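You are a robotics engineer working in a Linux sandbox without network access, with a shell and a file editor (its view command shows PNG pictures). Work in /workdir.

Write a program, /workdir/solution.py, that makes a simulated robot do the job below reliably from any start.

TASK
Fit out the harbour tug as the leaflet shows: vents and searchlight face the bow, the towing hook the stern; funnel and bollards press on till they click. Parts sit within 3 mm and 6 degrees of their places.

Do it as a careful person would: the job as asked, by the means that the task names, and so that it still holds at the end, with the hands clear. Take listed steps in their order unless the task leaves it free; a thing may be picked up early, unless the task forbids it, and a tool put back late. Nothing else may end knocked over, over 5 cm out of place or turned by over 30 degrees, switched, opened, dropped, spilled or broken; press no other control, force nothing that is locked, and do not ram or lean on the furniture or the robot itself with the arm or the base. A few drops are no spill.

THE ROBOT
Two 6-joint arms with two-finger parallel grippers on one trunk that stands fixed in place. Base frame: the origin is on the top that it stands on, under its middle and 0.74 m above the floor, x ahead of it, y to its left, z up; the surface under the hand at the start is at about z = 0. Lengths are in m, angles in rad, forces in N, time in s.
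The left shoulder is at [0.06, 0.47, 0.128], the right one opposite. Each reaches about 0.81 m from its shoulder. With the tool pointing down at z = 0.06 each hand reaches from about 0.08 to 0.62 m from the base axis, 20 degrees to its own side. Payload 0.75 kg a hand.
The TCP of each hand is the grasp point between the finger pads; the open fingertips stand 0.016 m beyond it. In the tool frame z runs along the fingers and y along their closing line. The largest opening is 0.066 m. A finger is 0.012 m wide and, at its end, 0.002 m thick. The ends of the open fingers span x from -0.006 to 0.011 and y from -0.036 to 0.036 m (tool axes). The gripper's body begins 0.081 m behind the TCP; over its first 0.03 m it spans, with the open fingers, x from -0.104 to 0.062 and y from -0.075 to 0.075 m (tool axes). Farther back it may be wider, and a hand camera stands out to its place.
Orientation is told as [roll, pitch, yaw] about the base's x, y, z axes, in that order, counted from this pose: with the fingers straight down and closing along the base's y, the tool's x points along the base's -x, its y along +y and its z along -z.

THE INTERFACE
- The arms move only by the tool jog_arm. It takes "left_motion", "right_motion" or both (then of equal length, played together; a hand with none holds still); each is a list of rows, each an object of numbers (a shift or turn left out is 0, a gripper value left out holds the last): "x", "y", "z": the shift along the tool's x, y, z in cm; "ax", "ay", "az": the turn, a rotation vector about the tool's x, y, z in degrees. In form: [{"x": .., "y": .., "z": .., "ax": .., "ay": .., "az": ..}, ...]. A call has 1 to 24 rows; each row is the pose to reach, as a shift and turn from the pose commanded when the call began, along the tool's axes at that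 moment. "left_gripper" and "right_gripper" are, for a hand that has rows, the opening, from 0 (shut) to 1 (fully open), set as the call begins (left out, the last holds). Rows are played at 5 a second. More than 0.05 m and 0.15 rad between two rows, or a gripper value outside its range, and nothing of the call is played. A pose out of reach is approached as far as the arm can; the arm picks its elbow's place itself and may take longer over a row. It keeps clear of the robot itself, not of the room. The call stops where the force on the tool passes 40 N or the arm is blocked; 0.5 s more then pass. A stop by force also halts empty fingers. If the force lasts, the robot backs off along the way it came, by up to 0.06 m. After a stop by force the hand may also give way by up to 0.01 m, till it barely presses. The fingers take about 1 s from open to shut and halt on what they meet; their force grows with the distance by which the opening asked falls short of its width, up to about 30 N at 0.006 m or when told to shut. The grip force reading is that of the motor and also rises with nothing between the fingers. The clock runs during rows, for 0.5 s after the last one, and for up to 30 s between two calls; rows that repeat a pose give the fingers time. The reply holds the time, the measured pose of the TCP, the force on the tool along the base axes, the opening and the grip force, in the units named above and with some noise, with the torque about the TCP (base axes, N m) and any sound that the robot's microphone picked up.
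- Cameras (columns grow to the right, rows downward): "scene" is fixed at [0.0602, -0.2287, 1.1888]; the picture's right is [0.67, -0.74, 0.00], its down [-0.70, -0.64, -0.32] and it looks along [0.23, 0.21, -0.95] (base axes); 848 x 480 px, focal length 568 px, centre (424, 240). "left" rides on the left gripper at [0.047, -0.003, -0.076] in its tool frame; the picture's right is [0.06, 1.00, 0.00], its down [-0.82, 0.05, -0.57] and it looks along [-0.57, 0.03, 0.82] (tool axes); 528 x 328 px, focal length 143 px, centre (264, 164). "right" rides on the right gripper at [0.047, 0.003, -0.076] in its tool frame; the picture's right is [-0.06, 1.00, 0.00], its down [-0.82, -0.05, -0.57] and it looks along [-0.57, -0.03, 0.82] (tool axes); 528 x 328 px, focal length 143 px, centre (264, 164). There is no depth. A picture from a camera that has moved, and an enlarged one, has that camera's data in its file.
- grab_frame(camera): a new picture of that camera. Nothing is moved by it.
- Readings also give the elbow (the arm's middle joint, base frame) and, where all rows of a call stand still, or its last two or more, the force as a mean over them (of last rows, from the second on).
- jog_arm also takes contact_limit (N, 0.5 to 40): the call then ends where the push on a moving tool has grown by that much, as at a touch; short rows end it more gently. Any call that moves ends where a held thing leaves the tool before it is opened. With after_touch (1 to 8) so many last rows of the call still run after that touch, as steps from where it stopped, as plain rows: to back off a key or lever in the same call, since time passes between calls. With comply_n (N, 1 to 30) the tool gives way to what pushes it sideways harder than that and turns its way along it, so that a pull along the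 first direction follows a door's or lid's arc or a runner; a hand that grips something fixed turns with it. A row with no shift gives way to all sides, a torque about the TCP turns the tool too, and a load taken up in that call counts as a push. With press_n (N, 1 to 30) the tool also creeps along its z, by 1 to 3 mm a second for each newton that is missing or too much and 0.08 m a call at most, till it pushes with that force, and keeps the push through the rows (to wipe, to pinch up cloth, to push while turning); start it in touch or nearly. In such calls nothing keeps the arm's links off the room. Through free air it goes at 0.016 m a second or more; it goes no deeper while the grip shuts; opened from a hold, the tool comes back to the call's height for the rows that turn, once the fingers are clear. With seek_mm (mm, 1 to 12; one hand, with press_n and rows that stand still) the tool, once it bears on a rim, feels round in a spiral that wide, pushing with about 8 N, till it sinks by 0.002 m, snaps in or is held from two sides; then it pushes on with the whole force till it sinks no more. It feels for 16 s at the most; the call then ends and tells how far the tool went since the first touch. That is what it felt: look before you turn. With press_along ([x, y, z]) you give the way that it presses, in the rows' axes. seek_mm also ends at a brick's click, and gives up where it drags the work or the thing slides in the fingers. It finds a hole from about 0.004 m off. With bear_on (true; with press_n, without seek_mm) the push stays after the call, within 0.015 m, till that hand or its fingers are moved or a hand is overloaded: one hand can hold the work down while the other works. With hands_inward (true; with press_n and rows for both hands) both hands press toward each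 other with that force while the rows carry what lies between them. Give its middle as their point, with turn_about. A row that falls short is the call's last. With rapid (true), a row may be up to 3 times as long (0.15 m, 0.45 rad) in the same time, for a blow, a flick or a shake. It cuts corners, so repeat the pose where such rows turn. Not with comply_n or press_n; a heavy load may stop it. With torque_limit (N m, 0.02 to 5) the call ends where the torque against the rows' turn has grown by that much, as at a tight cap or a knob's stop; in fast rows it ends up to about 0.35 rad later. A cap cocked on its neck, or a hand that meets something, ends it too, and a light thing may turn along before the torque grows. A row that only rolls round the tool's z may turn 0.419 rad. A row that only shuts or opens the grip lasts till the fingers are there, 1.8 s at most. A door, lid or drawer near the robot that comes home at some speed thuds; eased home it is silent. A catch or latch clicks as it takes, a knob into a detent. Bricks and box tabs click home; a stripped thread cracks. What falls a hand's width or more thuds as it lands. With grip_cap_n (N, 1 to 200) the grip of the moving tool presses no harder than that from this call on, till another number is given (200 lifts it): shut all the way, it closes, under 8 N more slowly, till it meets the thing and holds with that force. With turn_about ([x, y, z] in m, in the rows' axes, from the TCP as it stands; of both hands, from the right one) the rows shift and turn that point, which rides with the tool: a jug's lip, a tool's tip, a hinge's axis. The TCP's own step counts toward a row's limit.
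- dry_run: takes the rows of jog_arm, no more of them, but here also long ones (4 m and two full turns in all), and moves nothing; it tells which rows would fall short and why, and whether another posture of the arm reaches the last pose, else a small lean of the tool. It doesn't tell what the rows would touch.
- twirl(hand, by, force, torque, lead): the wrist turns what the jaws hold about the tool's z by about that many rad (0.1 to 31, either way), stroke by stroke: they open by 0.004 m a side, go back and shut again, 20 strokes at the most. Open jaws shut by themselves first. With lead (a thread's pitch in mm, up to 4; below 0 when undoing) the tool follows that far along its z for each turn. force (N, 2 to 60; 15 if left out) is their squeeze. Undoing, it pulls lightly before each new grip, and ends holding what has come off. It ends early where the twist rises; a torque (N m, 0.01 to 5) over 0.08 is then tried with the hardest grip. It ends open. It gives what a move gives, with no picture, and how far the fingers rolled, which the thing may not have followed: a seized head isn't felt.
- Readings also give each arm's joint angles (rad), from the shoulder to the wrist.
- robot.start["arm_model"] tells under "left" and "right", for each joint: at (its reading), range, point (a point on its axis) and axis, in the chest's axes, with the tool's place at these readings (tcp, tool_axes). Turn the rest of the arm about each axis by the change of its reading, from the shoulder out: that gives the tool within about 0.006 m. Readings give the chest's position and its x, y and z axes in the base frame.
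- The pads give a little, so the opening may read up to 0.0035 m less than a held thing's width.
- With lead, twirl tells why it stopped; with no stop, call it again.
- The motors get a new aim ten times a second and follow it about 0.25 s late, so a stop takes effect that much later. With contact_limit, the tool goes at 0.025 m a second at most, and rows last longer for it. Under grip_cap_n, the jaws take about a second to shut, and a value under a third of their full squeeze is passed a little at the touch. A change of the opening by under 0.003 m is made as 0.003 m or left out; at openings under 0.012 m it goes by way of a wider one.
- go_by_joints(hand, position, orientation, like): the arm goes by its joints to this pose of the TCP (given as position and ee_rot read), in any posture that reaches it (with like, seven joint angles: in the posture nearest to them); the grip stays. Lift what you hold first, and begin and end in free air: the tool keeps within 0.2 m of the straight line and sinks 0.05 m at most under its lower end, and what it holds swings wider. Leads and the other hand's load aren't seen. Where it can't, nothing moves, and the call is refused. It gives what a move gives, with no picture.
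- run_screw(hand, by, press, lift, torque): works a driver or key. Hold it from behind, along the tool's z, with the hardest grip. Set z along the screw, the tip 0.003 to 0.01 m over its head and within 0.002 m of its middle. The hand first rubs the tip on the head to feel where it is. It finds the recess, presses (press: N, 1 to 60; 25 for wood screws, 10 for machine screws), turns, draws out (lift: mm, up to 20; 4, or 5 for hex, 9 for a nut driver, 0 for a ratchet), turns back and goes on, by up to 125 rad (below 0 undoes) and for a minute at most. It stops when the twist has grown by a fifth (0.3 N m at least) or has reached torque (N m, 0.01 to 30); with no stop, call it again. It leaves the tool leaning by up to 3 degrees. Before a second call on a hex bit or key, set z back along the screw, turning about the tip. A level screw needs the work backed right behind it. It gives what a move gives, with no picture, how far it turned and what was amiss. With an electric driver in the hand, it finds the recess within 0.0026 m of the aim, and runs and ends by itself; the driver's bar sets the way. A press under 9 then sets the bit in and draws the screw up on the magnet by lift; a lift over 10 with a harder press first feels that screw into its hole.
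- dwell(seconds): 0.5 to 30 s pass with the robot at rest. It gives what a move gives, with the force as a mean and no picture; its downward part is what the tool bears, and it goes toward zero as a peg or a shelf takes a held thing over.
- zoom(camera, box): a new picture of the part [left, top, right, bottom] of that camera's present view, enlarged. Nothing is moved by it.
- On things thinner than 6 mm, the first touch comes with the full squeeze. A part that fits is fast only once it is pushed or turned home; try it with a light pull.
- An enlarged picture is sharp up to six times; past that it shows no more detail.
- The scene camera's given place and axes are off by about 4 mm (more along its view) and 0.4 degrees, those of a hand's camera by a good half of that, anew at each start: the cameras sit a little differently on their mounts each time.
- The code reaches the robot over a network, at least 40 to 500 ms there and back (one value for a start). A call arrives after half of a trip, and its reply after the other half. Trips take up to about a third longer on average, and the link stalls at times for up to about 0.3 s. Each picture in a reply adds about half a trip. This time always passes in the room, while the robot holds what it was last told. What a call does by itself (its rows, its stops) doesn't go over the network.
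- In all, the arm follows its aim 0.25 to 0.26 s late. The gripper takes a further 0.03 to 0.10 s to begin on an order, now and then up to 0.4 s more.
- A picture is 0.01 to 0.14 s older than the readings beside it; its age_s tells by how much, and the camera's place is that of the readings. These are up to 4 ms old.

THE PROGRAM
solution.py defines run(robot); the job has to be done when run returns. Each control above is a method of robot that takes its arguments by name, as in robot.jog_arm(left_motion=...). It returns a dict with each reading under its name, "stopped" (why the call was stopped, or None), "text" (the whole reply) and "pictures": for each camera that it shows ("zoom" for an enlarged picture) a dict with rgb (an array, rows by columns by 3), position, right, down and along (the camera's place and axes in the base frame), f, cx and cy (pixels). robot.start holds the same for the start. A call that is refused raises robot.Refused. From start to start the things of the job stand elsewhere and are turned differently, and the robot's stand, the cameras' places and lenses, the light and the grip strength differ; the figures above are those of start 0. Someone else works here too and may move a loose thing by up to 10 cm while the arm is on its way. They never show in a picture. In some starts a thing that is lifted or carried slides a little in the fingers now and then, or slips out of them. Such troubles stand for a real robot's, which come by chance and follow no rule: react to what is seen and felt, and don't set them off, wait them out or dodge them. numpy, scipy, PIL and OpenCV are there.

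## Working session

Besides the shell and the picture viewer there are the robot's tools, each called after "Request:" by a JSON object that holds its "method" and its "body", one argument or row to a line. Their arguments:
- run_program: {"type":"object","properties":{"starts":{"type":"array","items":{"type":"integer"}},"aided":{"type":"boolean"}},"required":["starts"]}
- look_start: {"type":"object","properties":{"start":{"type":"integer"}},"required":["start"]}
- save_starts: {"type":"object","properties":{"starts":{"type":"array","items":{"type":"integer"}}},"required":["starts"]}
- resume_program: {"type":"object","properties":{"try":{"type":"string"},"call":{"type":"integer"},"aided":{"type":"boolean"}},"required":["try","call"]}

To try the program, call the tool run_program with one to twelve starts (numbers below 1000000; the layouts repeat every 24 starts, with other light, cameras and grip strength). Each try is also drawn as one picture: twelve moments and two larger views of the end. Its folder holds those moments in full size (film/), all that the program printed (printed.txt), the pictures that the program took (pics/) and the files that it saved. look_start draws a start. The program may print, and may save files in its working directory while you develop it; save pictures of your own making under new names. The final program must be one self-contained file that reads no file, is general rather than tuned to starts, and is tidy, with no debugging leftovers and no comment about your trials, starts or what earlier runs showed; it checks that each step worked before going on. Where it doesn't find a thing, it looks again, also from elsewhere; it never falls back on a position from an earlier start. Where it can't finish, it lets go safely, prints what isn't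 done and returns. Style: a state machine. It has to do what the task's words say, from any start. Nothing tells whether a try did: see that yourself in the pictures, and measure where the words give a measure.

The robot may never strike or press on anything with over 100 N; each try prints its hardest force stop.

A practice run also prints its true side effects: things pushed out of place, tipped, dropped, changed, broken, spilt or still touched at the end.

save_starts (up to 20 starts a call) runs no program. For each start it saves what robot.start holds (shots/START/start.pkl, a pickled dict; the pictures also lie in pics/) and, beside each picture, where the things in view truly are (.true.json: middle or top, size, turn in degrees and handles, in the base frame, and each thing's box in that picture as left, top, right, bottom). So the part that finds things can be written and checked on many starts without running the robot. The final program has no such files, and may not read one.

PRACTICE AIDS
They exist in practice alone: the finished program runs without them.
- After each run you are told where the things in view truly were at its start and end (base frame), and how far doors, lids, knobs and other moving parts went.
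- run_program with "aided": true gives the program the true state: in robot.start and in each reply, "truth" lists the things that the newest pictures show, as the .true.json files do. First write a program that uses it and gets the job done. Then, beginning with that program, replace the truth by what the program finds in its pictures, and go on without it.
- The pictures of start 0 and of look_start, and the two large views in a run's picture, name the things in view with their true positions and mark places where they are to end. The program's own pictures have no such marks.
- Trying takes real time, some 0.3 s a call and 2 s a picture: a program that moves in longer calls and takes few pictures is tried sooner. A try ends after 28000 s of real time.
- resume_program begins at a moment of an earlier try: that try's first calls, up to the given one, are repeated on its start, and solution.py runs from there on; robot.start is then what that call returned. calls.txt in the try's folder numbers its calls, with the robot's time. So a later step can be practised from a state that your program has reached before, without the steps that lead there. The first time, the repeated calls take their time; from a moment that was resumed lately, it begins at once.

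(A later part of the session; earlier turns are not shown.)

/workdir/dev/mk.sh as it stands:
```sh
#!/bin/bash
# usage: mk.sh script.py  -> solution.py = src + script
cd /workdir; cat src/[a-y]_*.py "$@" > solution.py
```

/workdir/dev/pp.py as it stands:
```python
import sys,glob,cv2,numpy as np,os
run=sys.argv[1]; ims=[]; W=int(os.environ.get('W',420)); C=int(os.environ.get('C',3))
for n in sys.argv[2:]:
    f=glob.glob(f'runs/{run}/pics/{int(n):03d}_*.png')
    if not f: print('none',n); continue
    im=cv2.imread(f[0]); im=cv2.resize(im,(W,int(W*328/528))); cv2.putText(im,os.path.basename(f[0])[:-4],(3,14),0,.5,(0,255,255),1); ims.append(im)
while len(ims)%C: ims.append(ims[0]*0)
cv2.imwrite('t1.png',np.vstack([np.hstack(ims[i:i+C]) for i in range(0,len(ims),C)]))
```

View /workdir/t1.png

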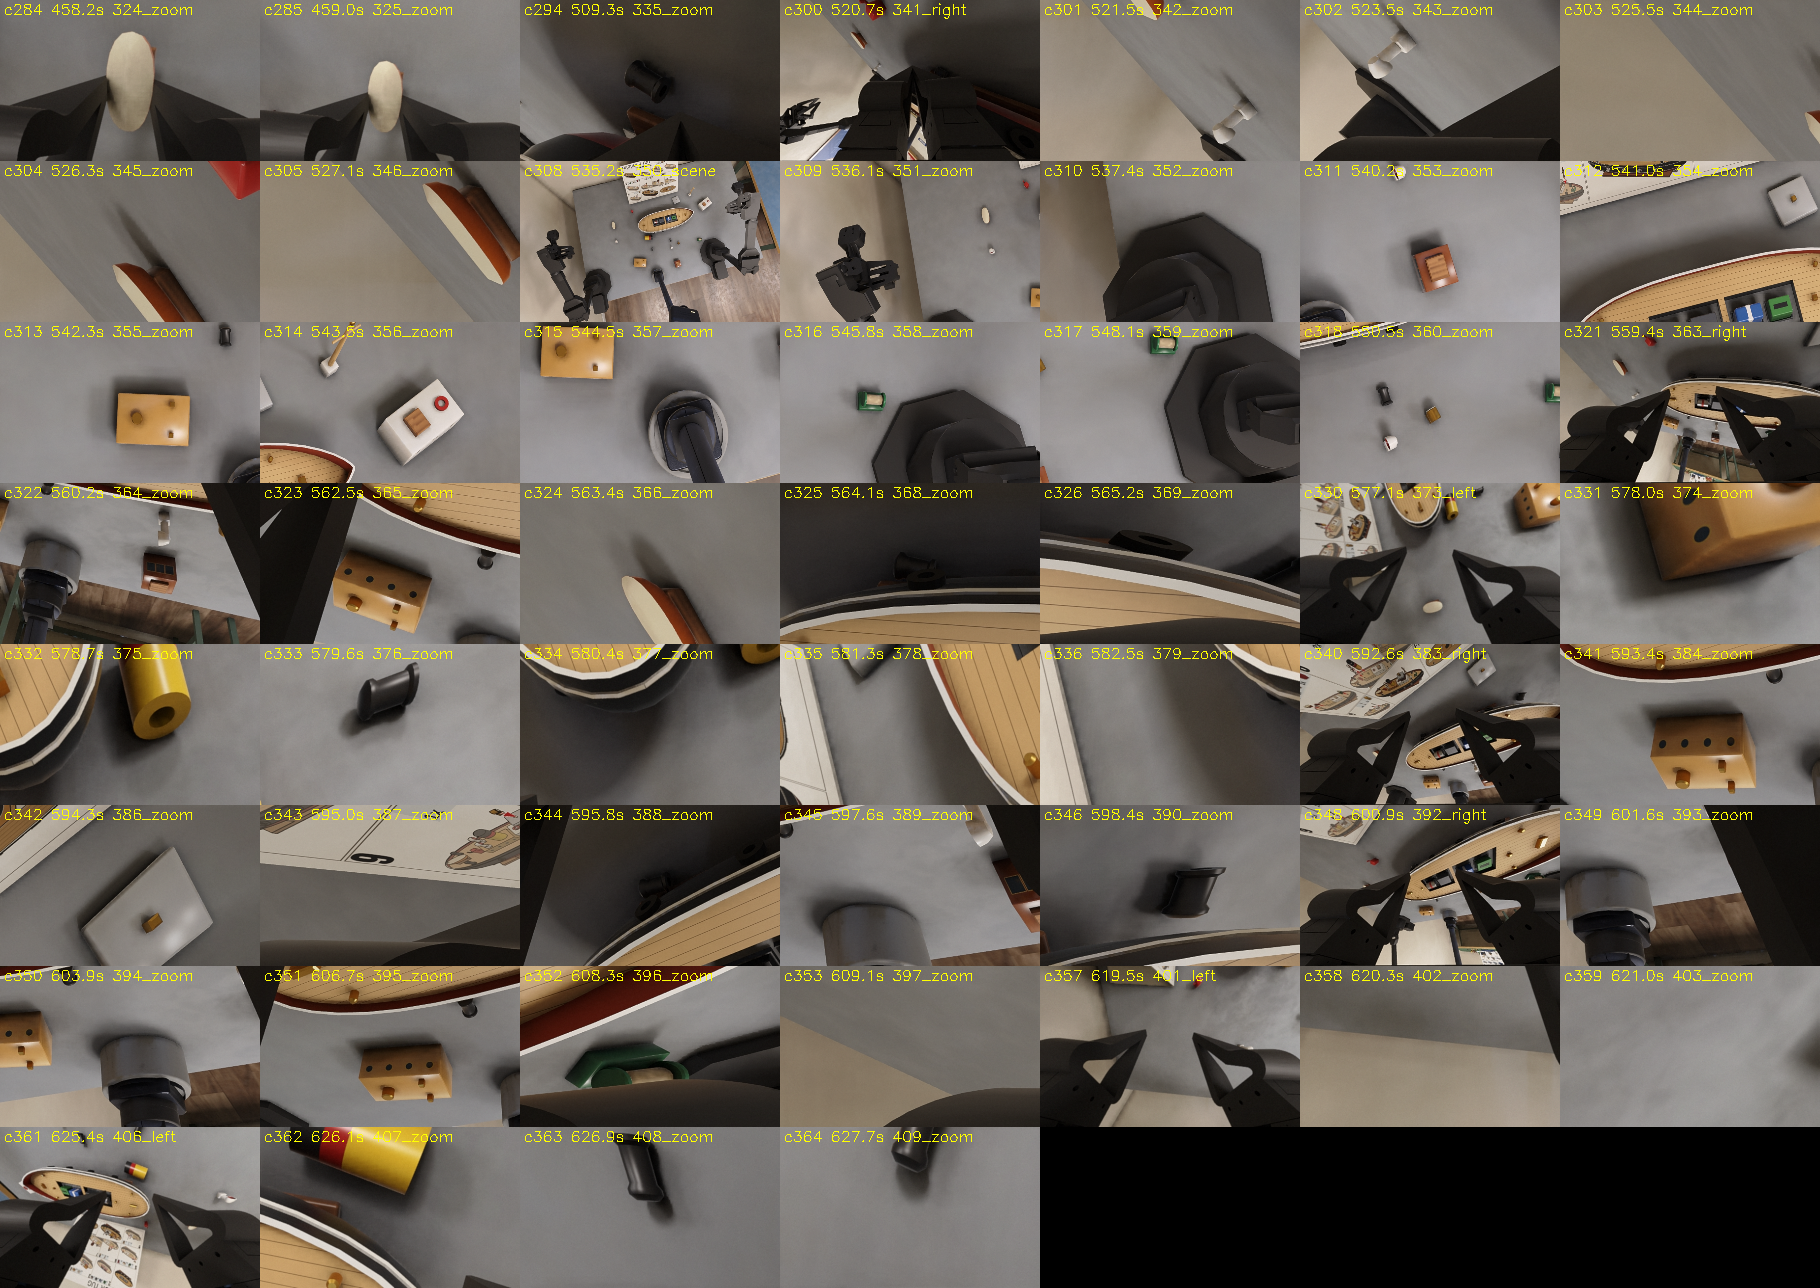

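```bash
cd /workdir && cat src/j_plan.py
```

```text
# ---------------------------------------------------------------- choosing grasps

LEAST_ROOM = -1.5 * MM
SPARE_OPENINGS = np.array([14, 9, 5.5]) * MM
PAD, TIPS = frame([PAD_MIDDLE * MM, 0, 12 * MM]), np.array([PAD_MIDDLE, 0, FINGERTIP]) * MM
# Where room is short the hand may stand askew to a part, which then turns in line with the pads as they close.
SKEW_ANGLES = np.array([(roll, twist) for roll in (0, 8, -8, 16, -16, 24, -24) for twist in (0, 14, -14, 28, -28)]) * DEG
SKEWS = PAD @ frames(np.zeros(3), spin(0, SKEW_ANGLES[:, 0]) @ spin(2, SKEW_ANGLES[:, 1])) @ inverse(PAD)
SKEW_COSTS = np.abs(SKEW_ANGLES) @ [9.0, 4.0] + np.maximum(np.abs(SKEW_ANGLES) - 20 * DEG, 0) @ [12.0, 12.0]
STAGING_COST, EASY_COST, HARD_COST, HOPELESS_COST = 3.0, 3.0, 8.5, 30.0
SHOVE_LEANS, SHOVE_CENTIMETRES = (0, 0.25, *np.arange(0.45, 1.0, 0.08)), (2, 3, 4, 7, 10)


def strain(arm, tools):
    """How awkward tool poses are for an arm; infinite where it can't take them."""
    higher = tools.copy()
    higher[..., 2, 3] += 0.035
    slack = np.minimum(arm.chain.solve(tools)[1], arm.chain.solve(higher)[1])
    lean = np.arccos(np.clip(-tools[..., 2, 2], -1, 1))
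    lowest = (tools[..., 2, :3] @ HAND_CORNERS.T).min(-1) + tools[..., 2, 3]
    reach = np.linalg.norm(tools[..., :2, 3] - arm.chain.base[:2, 3], axis=-1)
    cost = 0.6 * lean + 2 * lean ** 2 + 8 * np.maximum(0.25 - slack, 0) + 10 * np.maximum(reach - 0.56, 0)
    for failed in arm.shunned:
        near = np.linalg.norm(tools[..., :3, 3] - failed[:3, 3], axis=-1) < 0.025
        cost = cost + 2.5 * near * np.exp(8 * ((tools[..., :3, :3] * failed[:3, :3]).sum((-1, -2)) - 3))
    return np.where((slack > 0.02) & (lean < 95 * DEG) & (lowest > 0.008), cost, np.inf)


def tightness(room):
    return (np.maximum(6 * MM - room, 0) / (3 * MM)) ** 2


def girth(model, T):
    """The opening at which the finger blades just clear a part that has the pose T in the tool frame."""
    x, y, z = apply(T, model.points).T / MM
    back = FINGERTIP - z
    between = (back > -1) & (back < 35) & (np.abs(x - PAD_MIDDLE + 0.08 * back) < 6 + 0.28 * back)
    return 2 * (np.abs(y) - 0.1 * np.maximum(back, 0))[between].max(initial=0) * MM


class Access:
    """How a hand gets at a part: the tool's pose, the opening, and shifts that lead away empty and loaded."""

    def __init__(self, arm, tool, grip, opening, empty, loaded, cost):
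        self.arm, self.tool, self.grip, self.opening = arm, tool, grip, opening
        self.empty, self.loaded, self.cost = empty, loaded, cost


class Stance:
    """A pose in which a part is to be taken or left; it is seated if it fits into something there."""

    def __init__(self, room, kind, pose, seated=False, askew=False):
        self.room, self.kind, self.pose, self.seated, self.known = room, kind, pose, seated, {}
        self.skews, self.weight = len(SKEWS) if askew else 1, 1.5 if seated else 1.0

    def own_room(self, tools, opening, pose=None):
        """The least room between the hand and the part itself at each of the tool's poses."""
        model, tools = self.kind.model, inverse(self.pose if pose is None else pose) @ tools
        room = model.cover.distance(carried(tools, hand_at(opening)), 0.02).reshape(len(tools), -1) - 0.5 * HAND_ROOM
        if self.kind.slender:
            fingers = Cover([(solid, np.eye(4)) for solid in finger_solids(opening) + HAND_BODY])
            room = np.c_[room, fingers.distance(carried(np.linalg.inv(tools), model.points), 0.02).reshape(len(tools), -1)]
        return room.min(1)

    def reachable(self, arm, tool, shifts):
        tools = frames(tool[:3, 3] + shifts, tool[:3, :3])
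        postures, slack = arm.chain.solve(tools)
        return tools, np.where(slack > 0, self.room.for_links(arm, postures), -1)

    def leads_out(self, arm, tool, opening, load=None):
        """Whether the arm can rise into free air from a tool pose."""
        q = arm.chain.solve(tool)[0]
        return any(True for _ in Router(self.room, arm, [q], opening, load, 0.006).ways_up(q, 0.25))

    def way_empty(self, arm, tool, opening):
        """The least room on the way that frees the open hand, and its shift."""
        best = (LEAST_ROOM, None)
        for way in (-tool[:3, 2], UP, unit(UP - tool[:3, 2]))[:3 if tool[2, 2] > -0.99 else 1]:
            for length in (0.045, 0.03, 0.07, 0.1, 0.13):
                tools, links = self.reachable(arm, tool, np.outer(np.linspace(0, length, 9)[1:], way))
                own = self.own_room(tools, opening)
                room = min(links.min(), self.room.for_hand(tools, opening).min(), own.min() + 3 * MM)
                if room <= best[0] and length < 0.04:
                    break
                if room > best[0] and own[-1] > 0.009 and self.leads_out(arm, tools[-1], opening):
                    best = (room, length * way)
                    break
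            if best[0] > 5 * MM:
                break
        return best

    def way_loaded(self, arm, tool, grip, width):
        """The shifts that lift the part clear, sideways first if it lies under or hard by something."""
        sideways = [[reach * rot_z(turn)[:, 0] + 3 * MM * UP] for reach in (0.012, 0.025, 0.045)
                    for turn in np.arange(8) * np.pi / 4]
        held = tool @ grip
        start = self.room.for_load(held[None], self.kind.model, floor=False)[0]
        for first in [[]] + sideways * (not self.seated):
            corners = [0 * UP] + first + [sum(first) + (self.kind.entry * self.seated + 0.025) * UP]
            shifts = np.concatenate([np.linspace(a, b, 5)[1:] for a, b in zip(corners, corners[1:])])
            rooms = self.room.for_load(frames(held[:3, 3] + shifts, held[:3, :3]), self.kind.model, floor=False)
            if not self.seated and (rooms < np.minimum(start - 0.5 * MM + 0.1 * np.linalg.norm(shifts, axis=1), 3 * MM)).any():
                continue
            tools, links = self.reachable(arm, tool, shifts)
            if min(links.min(), self.room.for_hand(tools, width).min()) > LEAST_ROOM and self.leads_out(
                    arm, tools[-1], width, (self.kind.model, grip)):
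                return corners[1:]
        return None

    def blindness(self, arm, tool):
        """The cost of other things hiding the part's foot from the hand's camera, just before the part goes in."""
        points, lift = self.kind.model.points, (self.kind.entry + 0.02) * UP
        foot = apply(self.pose, points[points[:, 2] < 5 * MM][::4]) + lift
        return END_ON * self.room.cover.hides(foot, apply(tool, arm.lens()[:3, 3]) + lift).mean()

    def access(self, arm, tool, grip, width):
        """The best way for a hand to get at the part from a tool pose, to hold it with a grip, or None."""
        least = max(girth(self.kind.model, inverse(tool) @ self.pose), width)
        if not arm.load and (least > FULL_OPENING - 4 * MM or self.own_room(np.eye(4)[None], width + 3.2 * MM, grip)[0] < 0):
            return None
        if self.seated and self.room.for_hand(tool[None], width)[0] < 0:
            return None
        spares = np.r_[22 * MM, SPARE_OPENINGS] if self.kind.slender and not self.seated else SPARE_OPENINGS
        openings, best, loaded = np.unique(np.clip(least + spares, 0.013, FULL_OPENING))[::-1], None, None
        blind = self.blindness(arm, tool) if self.seated else 0.0
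        for opening in openings:
            cost = (openings[0] - opening) / (0.57 * spares[0]) + blind
            shanks_shut = np.where(HAND_ROOM > 0, width, opening)
            room = min(self.room.for_hand(tool[None], spread_by)[0] for spread_by in (opening, shanks_shut))
            if room < LEAST_ROOM or best and best.cost <= cost + tightness(room):
                continue
            on_the_way, empty = self.way_empty(arm, tool, opening)
            loaded = loaded or empty is not None and self.way_loaded(arm, tool, grip, width)
            if loaded is None:
                return None
            cost += tightness(min(room, on_the_way)) + 1.5 * (len(loaded or ()) > 1)
            if empty is not None and (not best or cost < best.cost):
                best = Access(arm, tool, grip, opening, empty, loaded, cost)
        return best

    def best_access(self, arm, tools, grips, width, extras=0.0, bounds=None):
        """The best access from any of some tool poses, which have extra costs and are known to cost their bounds."""
        costs, best = strain(arm, tools) + extras, None
        bounds = costs if bounds is None else bounds
        for k in np.argsort(bounds)[:min(np.isfinite(bounds).sum(), 10)]:
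            if best and best.cost <= bounds[k] + 0.3:
                break
            access = self.access(arm, tools[k], grips[k], width)
            if access:
                access.cost += costs[k]
                best = access if not best or access.cost < best.cost else best
        return best

    def access_with(self, arm, grip, width):
        """The best access for a part that is held already."""
        tools = self.pose @ self.kind.equals @ inverse(grip)
        return self.best_access(arm, tools, [grip] * len(tools), width)

    def bounds(self, arm):
        """The least that each grasp can cost at each skew, by a rough check."""
        if arm not in self.known:
            tools = self.pose @ self.kind.grasps[:, None] @ SKEWS[:self.skews]
            costs = strain(arm, tools) + SKEW_COSTS[:self.skews]
            costs[self.seated & (self.kind.costs >= MAKESHIFT)] = np.inf
            costs[self.kind.leeways[:, None] < np.linalg.norm(SKEW_ANGLES[:self.skews], axis=1)] = np.inf
            near = np.isfinite(costs)
            openings = np.broadcast_to(self.kind.widths[:, None], near.shape)[near] + SPARE_OPENINGS[-1]
            rooms = self.room.roughly_for_hand(tools[near], np.minimum(openings, FULL_OPENING))
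            costs[near] += np.where(rooms > LEAST_ROOM, tightness(rooms), np.inf)
            self.known[arm] = costs
        return self.known[arm]

    def family_bounds(self, arm):
        """For each grasp that heads a family, the least that any grasp in it can cost."""
        bounds = np.full(len(self.kind.grasps), np.inf)
        np.minimum.at(bounds, self.kind.families, self.weight * self.bounds(arm).min(1))
        return bounds

    def family_access(self, arm, family):
        if (arm, family) not in self.known:
            members = self.kind.families == family
            grasps = self.kind.grasps[members]
            self.known[arm, family] = self.best_access(
                arm, (self.pose @ grasps[:, None] @ SKEWS[:self.skews]).reshape(-1, 4, 4),
                np.repeat(np.linalg.inv(grasps), self.skews, 0), self.kind.widths[family],
                np.tile(SKEW_COSTS[:self.skews], len(grasps)), self.bounds(arm)[members].ravel())
        return self.known[arm, family]


class Move:
    """One pick and place with a grasp of a certain family."""

    def __init__(self, thing, target, family, take, leave):
        self.thing, self.target, self.take, self.leave = thing, target, take, leave
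        self.arm, self.width, self.rolls = take.arm, thing.kind.widths[family], thing.kind.rolls[family]
        self.worst_leave = leave.cost + 2 * EASY_COST / target.weight
        self.cost = thing.kind.costs[family] + take.cost + target.weight * leave.cost


def by_cost(arms, stances, most):
    """Arms and families of grasps, in the order of the least that they can cost at all of some stances."""
    bounds = np.array([sum(stance.family_bounds(arm) for stance in stances) + stances[0].kind.costs for arm in arms])
    for index in np.argsort(bounds, axis=None)[:min(most, np.isfinite(bounds).sum())]:
        yield bounds.flat[index], arms[index // bounds.shape[1]], index % bounds.shape[1]


def best_move(arms, thing, source, target, limit=np.inf):
    """The cheapest move between two stances that costs less than the limit, or None."""
    best = None
    for bound, arm, family in by_cost(arms, (source, target), 80):
        if bound >= (best.cost - 0.3 if best else limit):
            break
        take = source.family_access(arm, family)
        leave = take and target.family_access(arm, family)
        move = leave and Move(thing, target, family, take, leave)
        if move and move.cost < (best.cost if best else limit):
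            best = move
    return best


def workable(arms, stance, count):
    """Some arms and families of grasps that can get at a stance, with their costs, the cheapest first."""
    found = []
    for bound, arm, family in by_cost(arms, [stance], 120):
        if len(found) >= count and bound > min(entry[0] for entry in found) - 0.3:
            break
        access = stance.family_access(arm, family)
        if access:
            found.append((access.cost + stance.kind.costs[family], arm, family))
    return sorted(found, key=lambda entry: entry[0])[:count]


def least_cost(arms, stance):
    return min((cost for cost, _, _ in workable(arms, stance, 1)), default=np.inf)


def source_of(site, thing, gone=(), until=None):
    """A part's stance where it is, maybe with others gone or at a slot's turn, with skewed grasps if no plain one is easy."""
    room, lodged = Room(site.solids([thing, *gone], until)), site.lodged(thing)
    square = Stance(room, thing.kind, thing.pose, lodged)
    return square if least_cost(site.arms, square) < EASY_COST else Stance(room, thing.kind, thing.pose, lodged, True)


def cost_to_take(site, thing, gone=(), until=None):
    return least_cost(site.arms, source_of(site, thing, gone, until))


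def free_places(site, thing, keep_clear):
    """Some places spread over the open table where a part could be left, and what speaks against each."""
    places = np.stack(np.meshgrid(np.arange(0.03, 0.53, 0.02), np.arange(-0.42, 0.43, 0.02), [0.0]), -1).reshape(-1, 3)
    hull, cover = site.hull()[:3, 3], Cover(site.solids([thing]) + list(keep_clear))
    places = places[(places[:, 0] < hull[0] + 0.05) | (np.abs(places[:, 1] - hull[1]) > 0.25)]
    radius = np.linalg.norm(thing.model.size[:2]) / 2
    spare = np.min([cover.distance(places + z * UP, radius + 0.08) for z in (0.012, 0.04, 0.07)], 0) - radius
    costs = np.where(spare > 0.012, 25 * (0.08 - spare) + np.linalg.norm(places - thing.middle(), axis=1), np.inf)
    reach = np.linalg.norm([places - arm.chain.base[:3, 3] for arm in site.arms], axis=2).min(0)
    costs += 30 * np.maximum(reach - 0.47, 0)
    found = []
    while len(found) < 10 and np.isfinite(costs.min()):
        found.append((costs.min(), places[costs.argmin()]))
        costs[np.linalg.norm(places - found[-1][1], axis=1) < 0.09] = np.inf
    return found


def stages(site, thing, rest, stances, keep_clear):
    """Poses of a part in one rest on the open table, each with the least that moves to some stances can cost."""
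    kind, places = thing.kind, free_places(site, thing, keep_clear)
    turns = spin(2, np.arange(12) * np.pi / 6 / (kind.turns if abs(rest[2, 2]) > 0.99 else 1))
    poses = np.array([frame(place, turn) @ rest for _, place in places for turn in turns]).reshape(-1, 4, 4)
    tools = rest @ kind.grasps
    clear = (tools[:, 2, 2] < 0.1) & (Room([]).roughly_for_hand(tools, kind.widths + SPARE_OPENINGS[-1]) > LEAST_ROOM)
    least = np.full((len(stances), len(poses)), np.inf)
    for arm in site.arms:
        bounds = np.array([stance.family_bounds(arm) + kind.costs for stance in stances])[:, kind.families]
        useful = clear & np.isfinite(bounds).any(0)
        strains = strain(arm, poses[:, None] @ kind.grasps[useful])
        least = np.minimum(least, (bounds[:, None, useful] + strains).min(2, initial=np.inf))
    costs = least.sum(0) + np.repeat([cost for cost, _ in places], len(turns))
    return [(cost, pose) for cost, pose in zip(costs, poses) if cost < np.inf]


def move_by_stages(site, thing, source, target, limit=np.inf, keep_clear=()):
    """The first of two moves that take a part to its target by way of the table, and their cost together."""
    kind, arms, best = thing.kind, site.arms, None
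    rests = [rest for rest in kind.rests if rest[2, 2] > (-0.2 if thing.fallen() or kind.clicks else 0.9)]
    found = [entry for rest in rests for entry in stages(site, thing, rest, (source, target), keep_clear)]
    tried = []
    for bound, pose in sorted(found, key=lambda entry: entry[0]):
        if len(tried) > (5 if best else 15) or bound > limit + 0.5:
            break
        if sum(gap(pose, other)[0] < 0.03 for other in tried) < 3:
            tried.append(pose)
            second = best_move(arms, thing, Stance(target.room, kind, pose), target, limit)
            first = second and best_move(arms, thing, source, Stance(source.room, kind, pose), limit - second.cost)
            if first:
                best, limit = first, first.cost + second.cost
    return best, limit


def move_aside(site, thing, source, keep_clear=()):
    """A move that takes a part to a free place, as upright as it can be turned."""
    for rest in sorted(thing.kind.rests, key=lambda rest: -rest[2, 2]):
        for _, pose in sorted(stages(site, thing, rest, [source], keep_clear), key=lambda entry: entry[0])[:24:4]:
            move = best_move(site.arms, thing, source, Stance(source.room, thing.kind, pose))
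            if move:
                return move
    return None


def stand_up(site, thing):
    """A move that stands a part upright on the open table, or turns it so that the next one can; or None."""
    source = source_of(site, thing)
    move, upright = move_aside(site, thing, source), max(thing.kind.rests, key=lambda rest: rest[2, 2])
    if not move or move.target.pose[2, 2] > 0.9:
        return move
    targets = (Stance(source.room, thing.kind, frame(place) @ upright) for _, place in free_places(site, thing, ())[:4])
    return min((move_by_stages(site, thing, source, target) for target in targets), key=lambda found: found[1])[0]


def plan(site, kind):
    """The next move that brings a part of a kind toward a slot, its cost and the slot; a stray one aboard comes first."""
    things = [thing for thing in site.loose(kind) if thing.aboard()][:1] or site.loose(kind)
    arms, room, best = site.arms, Room(site.solids(things)), (None, np.inf, None)
    sources = {thing: source_of(site, thing) for thing in things}
    targets = {slot: Stance(room, kind, site.place_of(slot), True) for slot in site.slots_for(kind)}
    pairs = [(thing, slot, (sources[thing], targets[slot])) for thing in sources for slot in targets]
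    pairs.sort(key=lambda pair: min((bound for bound, _, _ in by_cost(arms, pair[2], 1)), default=np.inf))
    for thing, slot, (source, target) in pairs:
        move = best_move(arms, thing, source, target, best[1] - 0.3)
        best = (move, move.cost, slot) if move else best
    for thing, slot, (source, target) in pairs:
        staging = STAGING_COST * (1 + thing.moves)
        if best[1] < staging + 4 * kind.clicks or best[0] and not best[0].target.seated:
            break
        move, cost = move_by_stages(site, thing, source, target, best[1] - staging)
        best = (move, cost + staging, slot) if move else best
    return best


def fetch(site, thing, keep_clear=()):
    """A move that takes a part to where it will be easy to fit from."""
    slot, source = site.slots_for(thing.kind)[-1], source_of(site, thing)
    target = Stance(Room(site.solids([thing], slot)), thing.kind, site.place_of(slot), True)
    return move_by_stages(site, thing, source, target, np.inf, keep_clear)[0] or move_aside(site, thing, source, keep_clear)


def evict(site, thing, take, least_room, limit):
    """A move, with a grasp cheaper than a limit, for a loose part that stands too near the hand's way to another; or None."""
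    others = [other for other in site.loose() if other is not thing]
    tools = frames(take.tool[:3, 3] + np.linspace(0 * UP, take.empty, 6), take.tool[:3, :3])
    rooms = [Room(other.model.placed(other.pose)).for_hand(tools, take.opening, floor=False).min() for other in others]
    swept_out = [(solid, tool) for tool in tools[::5] for solid in HAND_BODY + finger_solids(take.opening)]
    for k in np.argsort(rooms):
        move = rooms[k] < least_room and fetch(site, others[k], swept_out)
        if move and move.take.cost < limit:
            return move
    return None


def make_room(site, thing):
    """A move that takes away a loose part which keeps the hand from another, if that helps much."""
    alone, now = source_of(site, thing, site.loose()), cost_to_take(site, thing)
    for cost, arm, family in workable(site.arms, alone, 4):
        move = cost < now - STAGING_COST and evict(site, thing, alone.family_access(arm, family), 5 * MM, now)
        if move:
            return move
    return None


def forestall(site, thing):
    """A move that is needed now because the parts fitted meanwhile would keep the hand from a part, or None."""
    slot = site.slots_for(thing.kind)[-1]
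    gone = [other for other in site.loose() if site.slots_for(other.kind)[-1].step < slot.step]
    later = cost_to_take(site, thing, gone, slot)
    if later < EASY_COST + 1:
        return None
    now, alone = cost_to_take(site, thing), cost_to_take(site, thing, site.loose())
    move = alone < later - STAGING_COST and (make_room(site, thing) or now < later - 1 and fetch(site, thing))
    return move or later > HARD_COST and (fetch(site, thing) or shove_aside(site, thing)) or None


def place_for_load(site, arm, width):
    """A stance on the open table, and its access, in which the part can be left that an arm holds; or None."""
    thing, room = arm.load, Room(site.solids())
    places, hanging = free_places(site, thing, ()), frame(axes=DOWNWARD) @ thing.grip
    lowest = min(apply(hanging, thing.model.points)[:, 2].min(), -(FINGERTIP + 2) * MM)
    for rest in sorted(thing.kind.rests, key=lambda rest: -rest[2, 2]) + [shifted(hanging, -lowest * UP)]:
        poses = np.array([frame(place, turn) @ rest for _, place in places for turn in spin(2, np.arange(12) * np.pi / 6)])
        strains = strain(arm, poses[:, None] @ thing.kind.equals @ inverse(thing.grip)).min(1)
        costs = strains + np.repeat([cost for cost, _ in places], 12)
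        for k in np.argsort(costs)[:min(8, (strains < 2 * EASY_COST).sum())]:
            stance = Stance(room, thing.kind, poses[k])
            access = stance.access_with(arm, thing.grip, width)
            if access:
                return stance, access
    return None


def way_back(site, move):
    """A stance, and its access, in which a held part goes back to where it was taken from."""
    take, grip = move.take, move.thing.grip
    return (Stance(Room(site.solids()), move.thing.kind, take.tool @ grip),
            Access(take.arm, take.tool, grip, take.opening, take.empty, take.loaded, take.cost))


def pointing(tips, leans):
    """Tool poses that bring the shut fingertips to a point, in many turns at each of some leans."""
    twists = spin(2, np.arange(12) * np.pi / 6)
    axes = np.concatenate([rot_z(turn) @ rot_y(lean) @ rot_z(-turn) @ twists @ DOWNWARD for lean in leans
                           for turn in np.linspace(0, 2 * np.pi, max(int(90 * lean ** 2), 12) if lean else 1, endpoint=False)])
    return frames(tips - axes @ TIPS, axes)


def rough_cost(room, arm, tools, opening=0.0):
    """Roughly what it costs to hold the empty hand at each of some tool poses."""
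    costs = strain(arm, tools)
    near = np.isfinite(costs)
    rooms = room.roughly_for_hand(tools[near], np.full(near.sum(), opening))
    costs[near] += np.where(rooms > LEAST_ROOM, tightness(rooms), np.inf)
    return costs


def way_to_press(site, thing):
    """The best access for shut fingers to the top of a part that stands in its seat, or None."""
    top = apply(thing.pose, thing.kind.crown)
    tools, stance, found = pointing(top, (0, 0.12, 0.25)), Stance(Room(site.solids([thing])), thing.kind, thing.pose), []
    for arm in site.arms:
        costs = rough_cost(stance.room, arm, tools) + np.linalg.norm(top - arm.chain.base[:3, 3]) * 4
        for k in np.argsort(costs)[:min(6, np.isfinite(costs).sum())]:
            room, empty = stance.way_empty(arm, shifted(tools[k], 6 * MM * UP), 0.0)
            if empty is not None:
                found.append(Access(arm, tools[k], None, 0.0, empty, None, costs[k] + tightness(room)))
    return min(found, key=lambda access: access.cost, default=None)


class Shove:
    """A slide of a part along the table by shut fingers, which go through some poses from where their access ends."""

    def __init__(self, thing, take, tools):
        self.thing, self.take, self.arm, self.tools = thing, take, take.arm, tools


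def slides_along(site, thing, room, way):
    """The slides one way for which a part has room, each with what it costs a hand to come down on where it ends."""
    least = min(room.for_load(thing.pose[None], thing.model, floor=False)[0] - MM, 3 * MM)
    slides = np.outer(np.arange(1, 11) * 0.01, way)
    free = room.for_load(frames(thing.pose[:3, 3] + slides, thing.pose[:3, :3]), thing.model, floor=False) > least
    longest = np.cumprod(free & on_table(thing.middle() + 1.5 * slides)).sum()
    for slide in (slides[length - 1] for length in SHOVE_CENTIMETRES if length <= longest):
        tools = pointing((thing.middle() + slide) * [1, 1, 0] + 0.008 * UP, (0, 0.3, 0.6))
        costs = np.min([rough_cost(room, arm, tools, 0.05) for arm in site.arms], 0)
        if costs.min() < np.inf:
            yield slide, -1.5 * np.log(np.exp(-costs / EASY_COST).mean())


def prospect(site, thing, slide):
    """What a grasp should cost, loose parts aside, after a slide on which the part may stray to either side."""
    stray = np.cross(UP, 0.2 * slide + 4 * MM * unit(slide))
    outcomes = [Thing(thing.kind, shifted(thing.pose, slide + side * stray), thing.cov) for side in (-1, 0, 1)]
    return np.mean([min(cost_to_take(site, outcome, site.loose()), HOPELESS_COST) for outcome in outcomes])


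def behind(stance, arm, way):
    """The cheapest tool poses, and their costs, from which shut fingertips can shove a part one way."""
    points = apply(stance.pose, stance.kind.model.points)
    low = points[points[:, 2] < 0.028] * [1, 1, 0]
    rear = low.mean(0) + ((low - low.mean(0)) @ way).min() * way + 6 * MM * UP
    tools = np.concatenate([pointing(rear - space * way, SHOVE_LEANS) for space in (8 * MM, 14 * MM)])
    costs = rough_cost(stance.room, arm, tools) - 1.5 * tools[:, :3, 2] @ way
    some = np.argsort(costs)[:min(200, np.isfinite(costs).sum())]
    some = some[stance.own_room(tools[some], 0.0) > 2 * MM] if len(some) else some
    return tools[some], costs[some]


def swung(tools, slide, share):
    """Tool poses after their fingertips have made a slide, a share of it by a turn about the wrist."""
    axes = Rotation.from_rotvec(share * np.cross(tools[:, :3, 2], slide) / HAND).as_matrix() @ tools[:, :3, :3]
    return frames(tools[:, :3, 3] + slide + (tools[:, :3, :3] - axes) @ TIPS, axes)


def shove_aside(site, thing):
    """A shove that takes a part to where it should be easier to get hold of, or None."""
    room, found = Room(site.solids([thing])), []
    stance = Stance(room, thing.kind, thing.pose)
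    for way, arm in itertools.product(spin(2, np.arange(24) * np.pi / 12)[:, :, 0], site.arms):
        tools, costs = behind(stance, arm, way)
        for (slide, cost), share in itertools.product(slides_along(site, thing, room, way) if len(tools) else (), (0, 0.6, 1.2)):
            paths = np.stack([swung(tools, part, share) for part in np.linspace(0, slide + 8 * MM * way, 5)], 1)
            totals = cost + costs + rough_cost(room, arm, paths[:, 1:]).max(1) + share
            found += [(totals[k], arm, paths[k], slide) for k in np.argsort(totals)[:9:4] if totals[k] < np.inf]
    found = sorted(found, key=lambda entry: entry[0])[:80]
    prospects = {slide: prospect(site, thing, np.array(slide)) for slide in {tuple(entry[3]) for entry in found}}
    for cost, arm, path, slide in sorted(found, key=lambda entry: entry[0] + prospects[tuple(entry[3])]):
        if room.for_hand(path, 0.0).min() > LEAST_ROOM:
            back = shifted(path[-1], -4 * MM * unit(slide))
            first = stance.way_empty(arm, path[0], 0.0)[1]
            last = Stance(room, thing.kind, shifted(thing.pose, slide + 4 * MM * unit(slide))).way_empty(arm, back, 0.0)[1]
            if first is not None and last is not None:
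                return Shove(thing, Access(arm, path[0], None, 0.0, first, None, cost), [path[-1], back, shifted(back, last)])
    return None
```

```bash
cd /workdir && cat dev/log.py dev/rE.py; ls dev; ls -d runs/*start{3301,2077,3013,3037,3061,3085,3109,3133,3157,3181,3205,3229,3253,3277,3325,2005,2029,2053,13,37}* 2>/dev/null
```

```text
# ---- development logging
import pickle,os,time,traceback
exec(open('/workdir/dev/ck.py').read())
np.set_printoptions(precision=1,suppress=True,linewidth=200)
LOGF=open('log.txt','w'); T0=time.time(); G={}; MOVES=[]; EVENTS=[]
def log(*a): print(f"{G['rig'].reading['time'] if 'rig' in G else 0:6.1f}",*a,file=LOGF,flush=True)
def event(*a): EVENTS.append(f"{G['rig'].reading['time']:.0f}s "+' '.join(map(str,a))); log('EVENT',*a)
def tw(A,B): return to_twist(inverse(A)@B)*np.r_[[1e3]*3,[1/DEG]*3]
def btw(A,B): return np.r_[(B[:3,3]-A[:3,3])*1e3,Rotation.from_matrix(B[:3,:3]@A[:3,:3].T).as_rotvec()/DEG]
def wrapf(name,after,holder=None):
    f=getattr(holder,name) if holder else globals()[name]
    def g(*a,**k):
        r=f(*a,**k); after(r,*a,**k); return r
    setattr(holder,name,g) if holder else globals().__setitem__(name,g)
def _shot(r,s,rig,camera,picture):
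    G['n']=n=s.n=G.get('n',0)+1; site=G['site']; job=G['job']
    os.makedirs('d',exist_ok=True); d=dict(picture); d['rgb']=cv2.imencode('.jpg',picture['rgb'],[cv2.IMWRITE_JPEG_QUALITY,97])[1]
    d.update(cam=camera,est=s.pose(),tool=s.tool() if s.arm else None,opening=s.opening if s.arm else None,hull=site.hull() if site.hull_start is not None else None,leaflet=site.leaflet,
      arms=[(a.side,p) for a,p in s.postures.items()],doubt0=s.reach(np.eye(4))@rig.errors.cov@s.reach(np.eye(4)).T,state=G.get('state'),slot=site.slots.index(job.slot) if job.slot else None,seat=job.seat,
      things=[(t.kind.name,t.pose,t.cov,site.slots.index(t.slot) if t.slot else None,t.grip if t.holder else None,t is job.thing) for t in site.things])
    pickle.dump(d,open(f"d/{n:03d}_{G.get('state')}.pkl",'wb'))
wrapf('__init__',_shot,Shot)
def _call(r,s,control,**k):
    G['calls']=G.get('calls',0)+1
    if r.get('stopped'): log('   STOP',control,r['stopped'])
    for l in r.get('text','').split('\n'):
        if l.startswith('heard') or l and not l.startswith(('time','left','right','chest','stop')) and control not in('zoom','grab_frame'):
            log('   TEXT',l)
            if 'thud' in l: event('thud in',G.get('state'),G['job'].thing.kind.name if G['job'].thing else '')
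wrapf('call',_call,Rig)
_follow=Arm.follow
def follow(s,path,pace=.04,push=None,*a,**k):
    q0,a0=s.told_joints(),s.motors.solve(s.aim)[0]; r=_follow(s,path,pace,push,*a,**k); P=np.atleast_2d(path)
    MOVES.append(dict(side=s.side,t=s.rig.reading['time'],q0=q0,a0=a0,path=P-s.rig.errors.of_joints(s,P),q=s.told_joints(),aim=s.motors.solve(s.aim)[0],push=push,pace=pace,stopped=r,state=G.get('state'),load=bool(s.load),force=s.rig.reading[s.side+'_force']))
    if G.get('state') in VERBOSE: log('      move',btw(s.chain.pose(P[-1]),s.pose()),f"push {-push[2]:.0f}" if push is not None else '',s.rig.reading[s.side+'_force'] if push is not None else '')
    return r
Arm.follow=follow; VERBOSE=('pick','insert','set_down','press','shove')
def fs(f): return 'None' if f is None else f'sup{f.support:.2f} n{f.count} tint{f.tinted:.2f} sh{f.shown:.2f} s{f.score:.0f}'
def _confirm(f,s,kind,T,cov):
    if G.get('voting'): return
    if G.get('state') in ('verify','align','press') or G.get('state')=='approach' and T is G['job'].thing.pose: log(f'   #{s.shot.n} confirm',kind.name,fs(f),btw(T,f.pose))
wrapf('confirm',_confirm,Search)
_vote=Search.vote
def vote(s,thing,T,cov):
    G['voting']=1; _vote(s,thing,T,cov); G['voting']=0
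    if thing.votes.argmax(): event(f'   #{s.shot.n} FACING',thing.kind.name,(thing.votes-thing.votes[0]).round())
Search.vote=vote
_sg=study_grip
def study_grip(site,arm):
    g=arm.load.grip; f=_sg(site,arm); log(f"   #{G['n']} grip",fs(f),tw(PAD,arm.load.grip@inverse(g)@PAD),'w',round(arm.opening()*1e3,1))
    if f is None: event('grip not seen',arm.load.kind.name,G['n'])
    return f
_lh=Site.learn_from_hull
def lh(s,shot):
    A=inverse(shot.pose())@s.hull(); r=_lh(s,shot)
    if r is None: log(f'   #{shot.n} hull not fitted')
    elif shot.arm:
        p=frame(shot.tool()[:3,3]); log(f'   #{shot.n} hull surprise',btw(p,r@inverse(shot.pose()@A)@p),'rest',btw(p,r@inverse(s.hull())@p))
    return r
Site.learn_from_hull=lh
wrapf('grasp',lambda r,access,thing,width:(log if r else event)('   grasp',r,thing.kind.name,f'w {access.arm.opening()*1e3:.1f} of {width*1e3:.1f}'))
wrapf('bear_down',lambda r,arm,target,force,*a,**k:log(f'   bear {force} left {r*1e3:.1f}',*(['at',btw(G['job'].seat,arm.pose()@arm.load.grip)] if arm.load else [])))
wrapf('add',lambda r,s,t:log(f"   #{G['n']} found",t.kind.name,(t.middle()*1e3).round(),f'up{t.pose[2,2]:.1f} sh{t.shown:.2f}',t.sure),Site)
wrapf('try_seat',lambda r,site,arm,slot,seat,hunch,force:log('   TRY',arm.load.kind.name,r,G['job'].pecks,btw(seat,arm.pose()@arm.load.grip),f'rise {rise_over(seat,arm.pose()@arm.load.grip,arm.load.model)*1e3:.1f} lean {np.arccos(min(-arm.pose()[2,2],1))/DEG:.0f}'))
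wrapf('press_home',lambda r,arm,slot,most:(log if slot.clicked else event)('   click',slot.clicked,slot.kind.name,f'F {arm.pushes_down():.0f}'))
wrapf('hear',lambda r,s,snapped:(log if snapped else event)('   HEAR',snapped,G.get('state')),Job)
wrapf('study_ground',lambda r,site,arm,slot:log('   ground',btw(site.place_of(slot),r)))
wrapf('study_seated',lambda r,site,shot,thing,seat:(log if r.seated else event)(f'   #{shot.n} seated',r.seated,thing.kind.name,fs(r),btw(seat,r.pose),'v',(thing.votes-thing.votes[0]).round()[1:]))
def acc(m,a): return f"{np.arccos(min(-a.tool[2,2],1))/DEG:.0f}d o{(a.opening-m.width)*1000:.0f} c{a.cost:.1f}{' side' if len(a.loaded)>1 else ''}" if a else '-'
def step(job,state):
    G['state']=state.__name__; m=job.move
    if state.__name__ in CHECK: save_ck(job,state.__name__,f"ck/{G.get('calls',0):04d}_{state.__name__}.pkl")
    log(state.__name__,f"@{G.get('calls',0)}",*([job.thing.kind.name,m.arm.side,f"w{m.width*1e3:.0f} [{acc(m,m.take)} sk{gap(m.take.tool@m.take.grip,m.thing.pose)[1]/DEG:.0f}|{acc(m,m.leave)}]",'seat' if m.target and m.target.seated else 'stage',(job.thing.middle()*1e3).round()] if state.__name__=='approach' else []))
    if state.__name__ in ('look_about','give_up','shove','mend','feel','find_dropped'): event(state.__name__,job.thing.kind.name if job.thing else '')
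    return state()
def finish(job):
    pickle.dump(MOVES,open('moves.pkl','wb')); open('events.txt','w').write('\n'.join(EVENTS)+'\n'); print('fitted',sum(bool(s.thing) for s in job.site.slots),'time',job.rig.reading['time'],'real',round(time.time()-T0),'cpu',round(time.process_time()))
def begin(robot):
    if robot.start['time']>0.5:
        job,G['first'],G['calls']=load_ck(robot,open('/workdir/dev/resume.txt').read().strip())
    else:
        job=Job(robot); G['first']='wake'; os.makedirs('ck',exist_ok=True); pickle.dump(dict(robot.start),open('ck/start.pkl','wb'))
    G.update(job=job,rig=job.rig,site=job.site); return job
CHECK=('choose','align','survey','recover','look_about','verify','search_deck')
_tp=take_up_play
def take_up_play(arm,home):
    a=btw(home,arm.pose()@arm.load.grip); _tp(arm,home); log('   PLAY',arm.load.kind.name,a[:3],btw(home,arm.pose()@arm.load.grip)[:3])
Job.g=Job.hear
_afr=allow_for_roll
def allow_for_roll(arm,thing):
    g=thing.grip; r=_afr(arm,thing); (event if r else log)('   ROLL',thing.kind.name,r,tw(g,thing.grip)); return r
def run(robot):
    job=begin(robot); state=getattr(job,G['first']); n=0
    try:
        while state and n<1500 and not os.path.exists('/workdir/dev/STOP'):
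            n+=1
            try: state=step(job,state)
            except Trouble as t: event('TROUBLE',G['state'],job.thing.kind.name if job.thing else '',t); state=job.recover
    except Exception: log(traceback.format_exc()); print(traceback.format_exc()[-300:])
    finish(job)
T7.pkl
b1.py
b2.py
base0.py
bundle.py
byc.py
c1.py
camlist.py
ck.py
col.pkl
common.py
crop.py
e1.py
ed.py
f0.py
f1.py
g1.py
g2.py
gr.py
h0.py
h1.pkl
h1.py
h2.pkl
h2.py
h3.py
h4.pkl
h4.py
h5.py
hard.py
hullp.py
i1.py
i2.py
i3.py
i4.py
inj1.py
inj2.py
j1.py
j2.py
j3.py
j4.py
j5.py
j6.py
j7.py
j8.py
k0.py
k1.py
k2.py
k3.py
k4.py
k9.py
kinds0.py
l1.py
lg.sh
lib.py
log.py
m1.py
m2.py
m3.py
m4.py
m5.py
mk.sh
mos.py
mos7.pkl
n1.py
n2.py
n3.py
names.py
o1.py
o2.py
o3.py
o4.py
o5.py
o6.py
o7.py
o8.py
off.py
p1.py
p10.py
p2.py
p3.py
p4.py
p5.py
p6.py
p7.py
p8.py
p9.py
partsp.py
plan_view.py
pp.pkl
pp.py
ps.py
pv2.py
q1.py
q2.py
q3.py
q4.py
rA.py
rB.py
rC.py
rD.py
rE.py
rF.py
rG.py
rH.py
rS.py
rail.npy
refit.py
refit2.py
s1.py
s2.py
s3.py
s4.py
s5.py
s6.py
s7.py
sheet.py
show.py
slips.py
t.py
t9.py
tmp_things.py
tr.py
u1.py
u2.py
u3.py
u4.py
u5.py
u6.py
u7.py
v1.py
v2.py
v3.py
v4.py
v5.py
v6.py
w1.py
w10.py
w11.py
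w2.py
w3.py
w4.py
w5.py
w6.py
w7.py
w8.py
w9.py
x0.py
x1.py
x2.py
x3.py
x4.py
x5.py
x6.py
x7.py
x8.py
runs/026_start13
runs/027_start37
runs/036_start3013
runs/037_start2029
runs/046_start2053
runs/047_start2053
runs/048_start2053
runs/048_start3013
runs/048_start3037
runs/048_start3061
runs/048_start3085
runs/048_start3109
runs/049_start3037
runs/049_start3061
runs/049_start3085
runs/049_start3109
runs/049_start3133
runs/049_start3157
runs/051_start3181
runs/051_start3205
runs/052_start3181
runs/052_start3205
runs/056_start3253
runs/059_start2077
runs/061_start3301
```

```bash
cd /workdir && for r in 061_start3301 056_start3253 052_start3181 052_start3205; do echo == $r; grep -h "shove\|approach.*bollard\|found bollard \[4[0-9][0-9]\|approach.*lifeboat" runs/$r/log.txt | head -14; done; python3 dev/pp.py 062_start2101 335 368 388; rm -f dev/STOP; dev/mk.sh dev/log.py dev/rE.py
```

```text
== 061_start3301
 117.0    #100 found bollard [413.  39.   8.] up0.0 sh0.14 False
 117.0    #100 found bollard [456. -27.   7.] up0.0 sh1.00 True
 247.6 approach @241 lifeboat left w25 [7d o14 c2.2 sk0|8d o14 c0.1] stage [484.  44.  13.]
 299.2    #147 found bollard [455. -31.   7.] up-0.0 sh1.00 True
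 332.5 approach @285 bollard left w12 [51d o12 c13.9 sk21|38d o15 c1.3] stage [455. -31.   7.]
 434.4 approach @362 bollard left w12 [0d o14 c0.0 sk0|0d o14 c0.2] seat [ 30. 220.  11.]
 486.0 approach @399 bollard left w12 [0d o14 c0.0 sk0|0d o14 c0.0] stage [202.   2.   8.]
 516.7 approach @417 bollard left w12 [52d o14 c3.4 sk0|38d o15 c1.6] seat [150. 140.   7.]
 572.3 approach @457 bollard right w12 [0d o14 c0.3 sk0|0d o14 c0.0] stage [ 234. -156.    7.]
 607.2 approach @476 bollard right w12 [37d o15 c2.1 sk0|52d o6 c4.0] seat [170. -40.   7.]
 650.3 approach @512 bollard right w12 [23d o20 c3.1 sk14|22d o15 c1.0] stage [ 403. -355.    7.]
 682.1 approach @529 bollard right w12 [38d o15 c2.1 sk0|53d o10 c4.6] seat [170. -40.   7.]
 765.9 approach @593 lifeboat left w25 [0d o14 c0.0 sk0|0d o14 c0.2] seat [450. 260.  13.]
== 056_start3253
 197.9    #144 found bollard [451. -29.   7.] up-0.0 sh1.00 False
 212.5    #154 found bollard [451. -29.   7.] up-0.0 sh1.00 True
 362.4 approach @293 lifeboat left w25 [11d o14 c1.8 sk8|8d o14 c0.1] stage [479.  46.  13.]
 412.5 shove @314
 412.5 EVENT shove bollard
 462.8    #196 found bollard [436.  16.   8.] up0.0 sh0.58 False
 481.6    #198 found bollard [436.  14.   8.] up0.0 sh0.97 True
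 481.6 approach @334 bollard left w12 [33d o11 c10.0 side sk14|15d o14 c0.6] stage [436.  14.   8.]
 509.2    #204 found bollard [436.   2.   9.] up0.0 sh1.00 True
 509.2 approach @351 bollard left w12 [32d o12 c9.6 side sk16|22d o15 c1.0] stage [436.   2.   9.]
 549.4    #210 found bollard [441.  -9.   8.] up0.0 sh1.00 True
 549.4 approach @369 bollard left w12 [41d o6 c12.2 side sk0|30d o15 c1.6] stage [441.  -9.   8.]
 570.3 approach @372 bollard left w12 [42d o6 c9.1 side sk0|30d o15 c1.6] stage [439.  -9.  10.]
 686.9 approach @447 bollard left w12 [52d o15 c3.4 sk0|38d o15 c1.6] seat [270. 140.   7.]
== 052_start3181
 106.3    #94 found bollard [456. -28.   7.] up0.0 sh1.00 True
 220.5 approach @232 lifeboat left w25 [8d o14 c2.3 sk0|8d o14 c0.1] stage [485.  42.  14.]
 270.0    #140 found bollard [456. -32.   7.] up-0.0 sh1.00 True
 270.0 shove @258
 270.0 EVENT shove bollard
 318.7    #147 found bollard [437.  21.   7.] up0.0 sh0.88 True
 318.7 approach @273 bollard left w12 [46d o7 c10.2 side sk0|8d o16 c0.2] stage [437.  21.   7.]
 360.6 approach @290 bollard left w12 [33d o11 c10.3 side sk14|15d o14 c0.6] stage [439.  21.   7.]
 391.7    #152 found bollard [437.  10.   7.] up0.0 sh1.00 True
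 391.7 approach @306 bollard left w12 [27d o15 c11.7 side sk16|15d o16 c0.6] stage [437.  10.   7.]
 509.0 approach @383 bollard left w12 [52d o15 c3.4 sk0|38d o15 c1.6] seat [330. 160.   7.]
 570.6 approach @425 bollard left w12 [0d o14 c0.0 sk0|0d o14 c0.0] stage [204.   1.   7.]
 605.5 approach @443 bollard right w12 [45d o14 c2.8 sk0|45d o10 c3.0] seat [190.  40.   7.]
 639.2 approach @466 bollard right w12 [0d o14 c0.0 sk0|0d o14 c0.0] stage [ 232. -161.    8.]
== 052_start3205
 191.6    #126 found bollard [456. -28.   8.] up0.0 sh1.00 False
 191.6    #131 found bollard [456. -30.   8.] up-0.0 sh0.98 False
 208.8    #137 found bollard [451. -31.   6.] up-0.0 sh1.00 True
 368.0 approach @269 lifeboat left w25 [8d o14 c2.1 sk0|8d o14 c0.1] stage [485.  44.  14.]
 455.1 approach @308 bollard left w12 [51d o12 c15.8 side sk21|38d o15 c1.3] stage [453. -33.   8.]
 591.8 approach @384 bollard left w12 [0d o14 c0.0 sk0|0d o14 c0.2] seat [ 30. 200.  11.]
 644.1 approach @417 bollard left w12 [1d o14 c0.0 sk0|0d o14 c0.0] stage [201.  -0.   7.]
 679.8 approach @435 bollard left w12 [52d o14 c3.4 sk0|38d o15 c1.6] seat [190.  60.   7.]
 742.6 approach @472 bollard right w12 [0d o14 c0.2 sk0|0d o14 c0.0] stage [ 233. -157.    7.]
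 784.6 approach @491 bollard right w12 [38d o15 c2.1 sk0|52d o6 c4.0] seat [170. -40.   7.]
 834.8 approach @525 bollard right w12 [22d o20 c2.3 sk14|22d o15 c1.0] stage [ 403. -357.    9.]
 873.8 approach @541 bollard right w12 [38d o15 c2.1 sk0|53d o10 c4.6] seat [170. -40.   7.]
 903.6 approach @558 bollard left w12 [0d o14 c0.0 sk0|0d o14 c0.0] stage [170. -40.   7.]
 937.4 approach @575 bollard left w12 [37d o15 c2.1 sk0|53d o15 c2.3] stage [170. -40.   7.]
```

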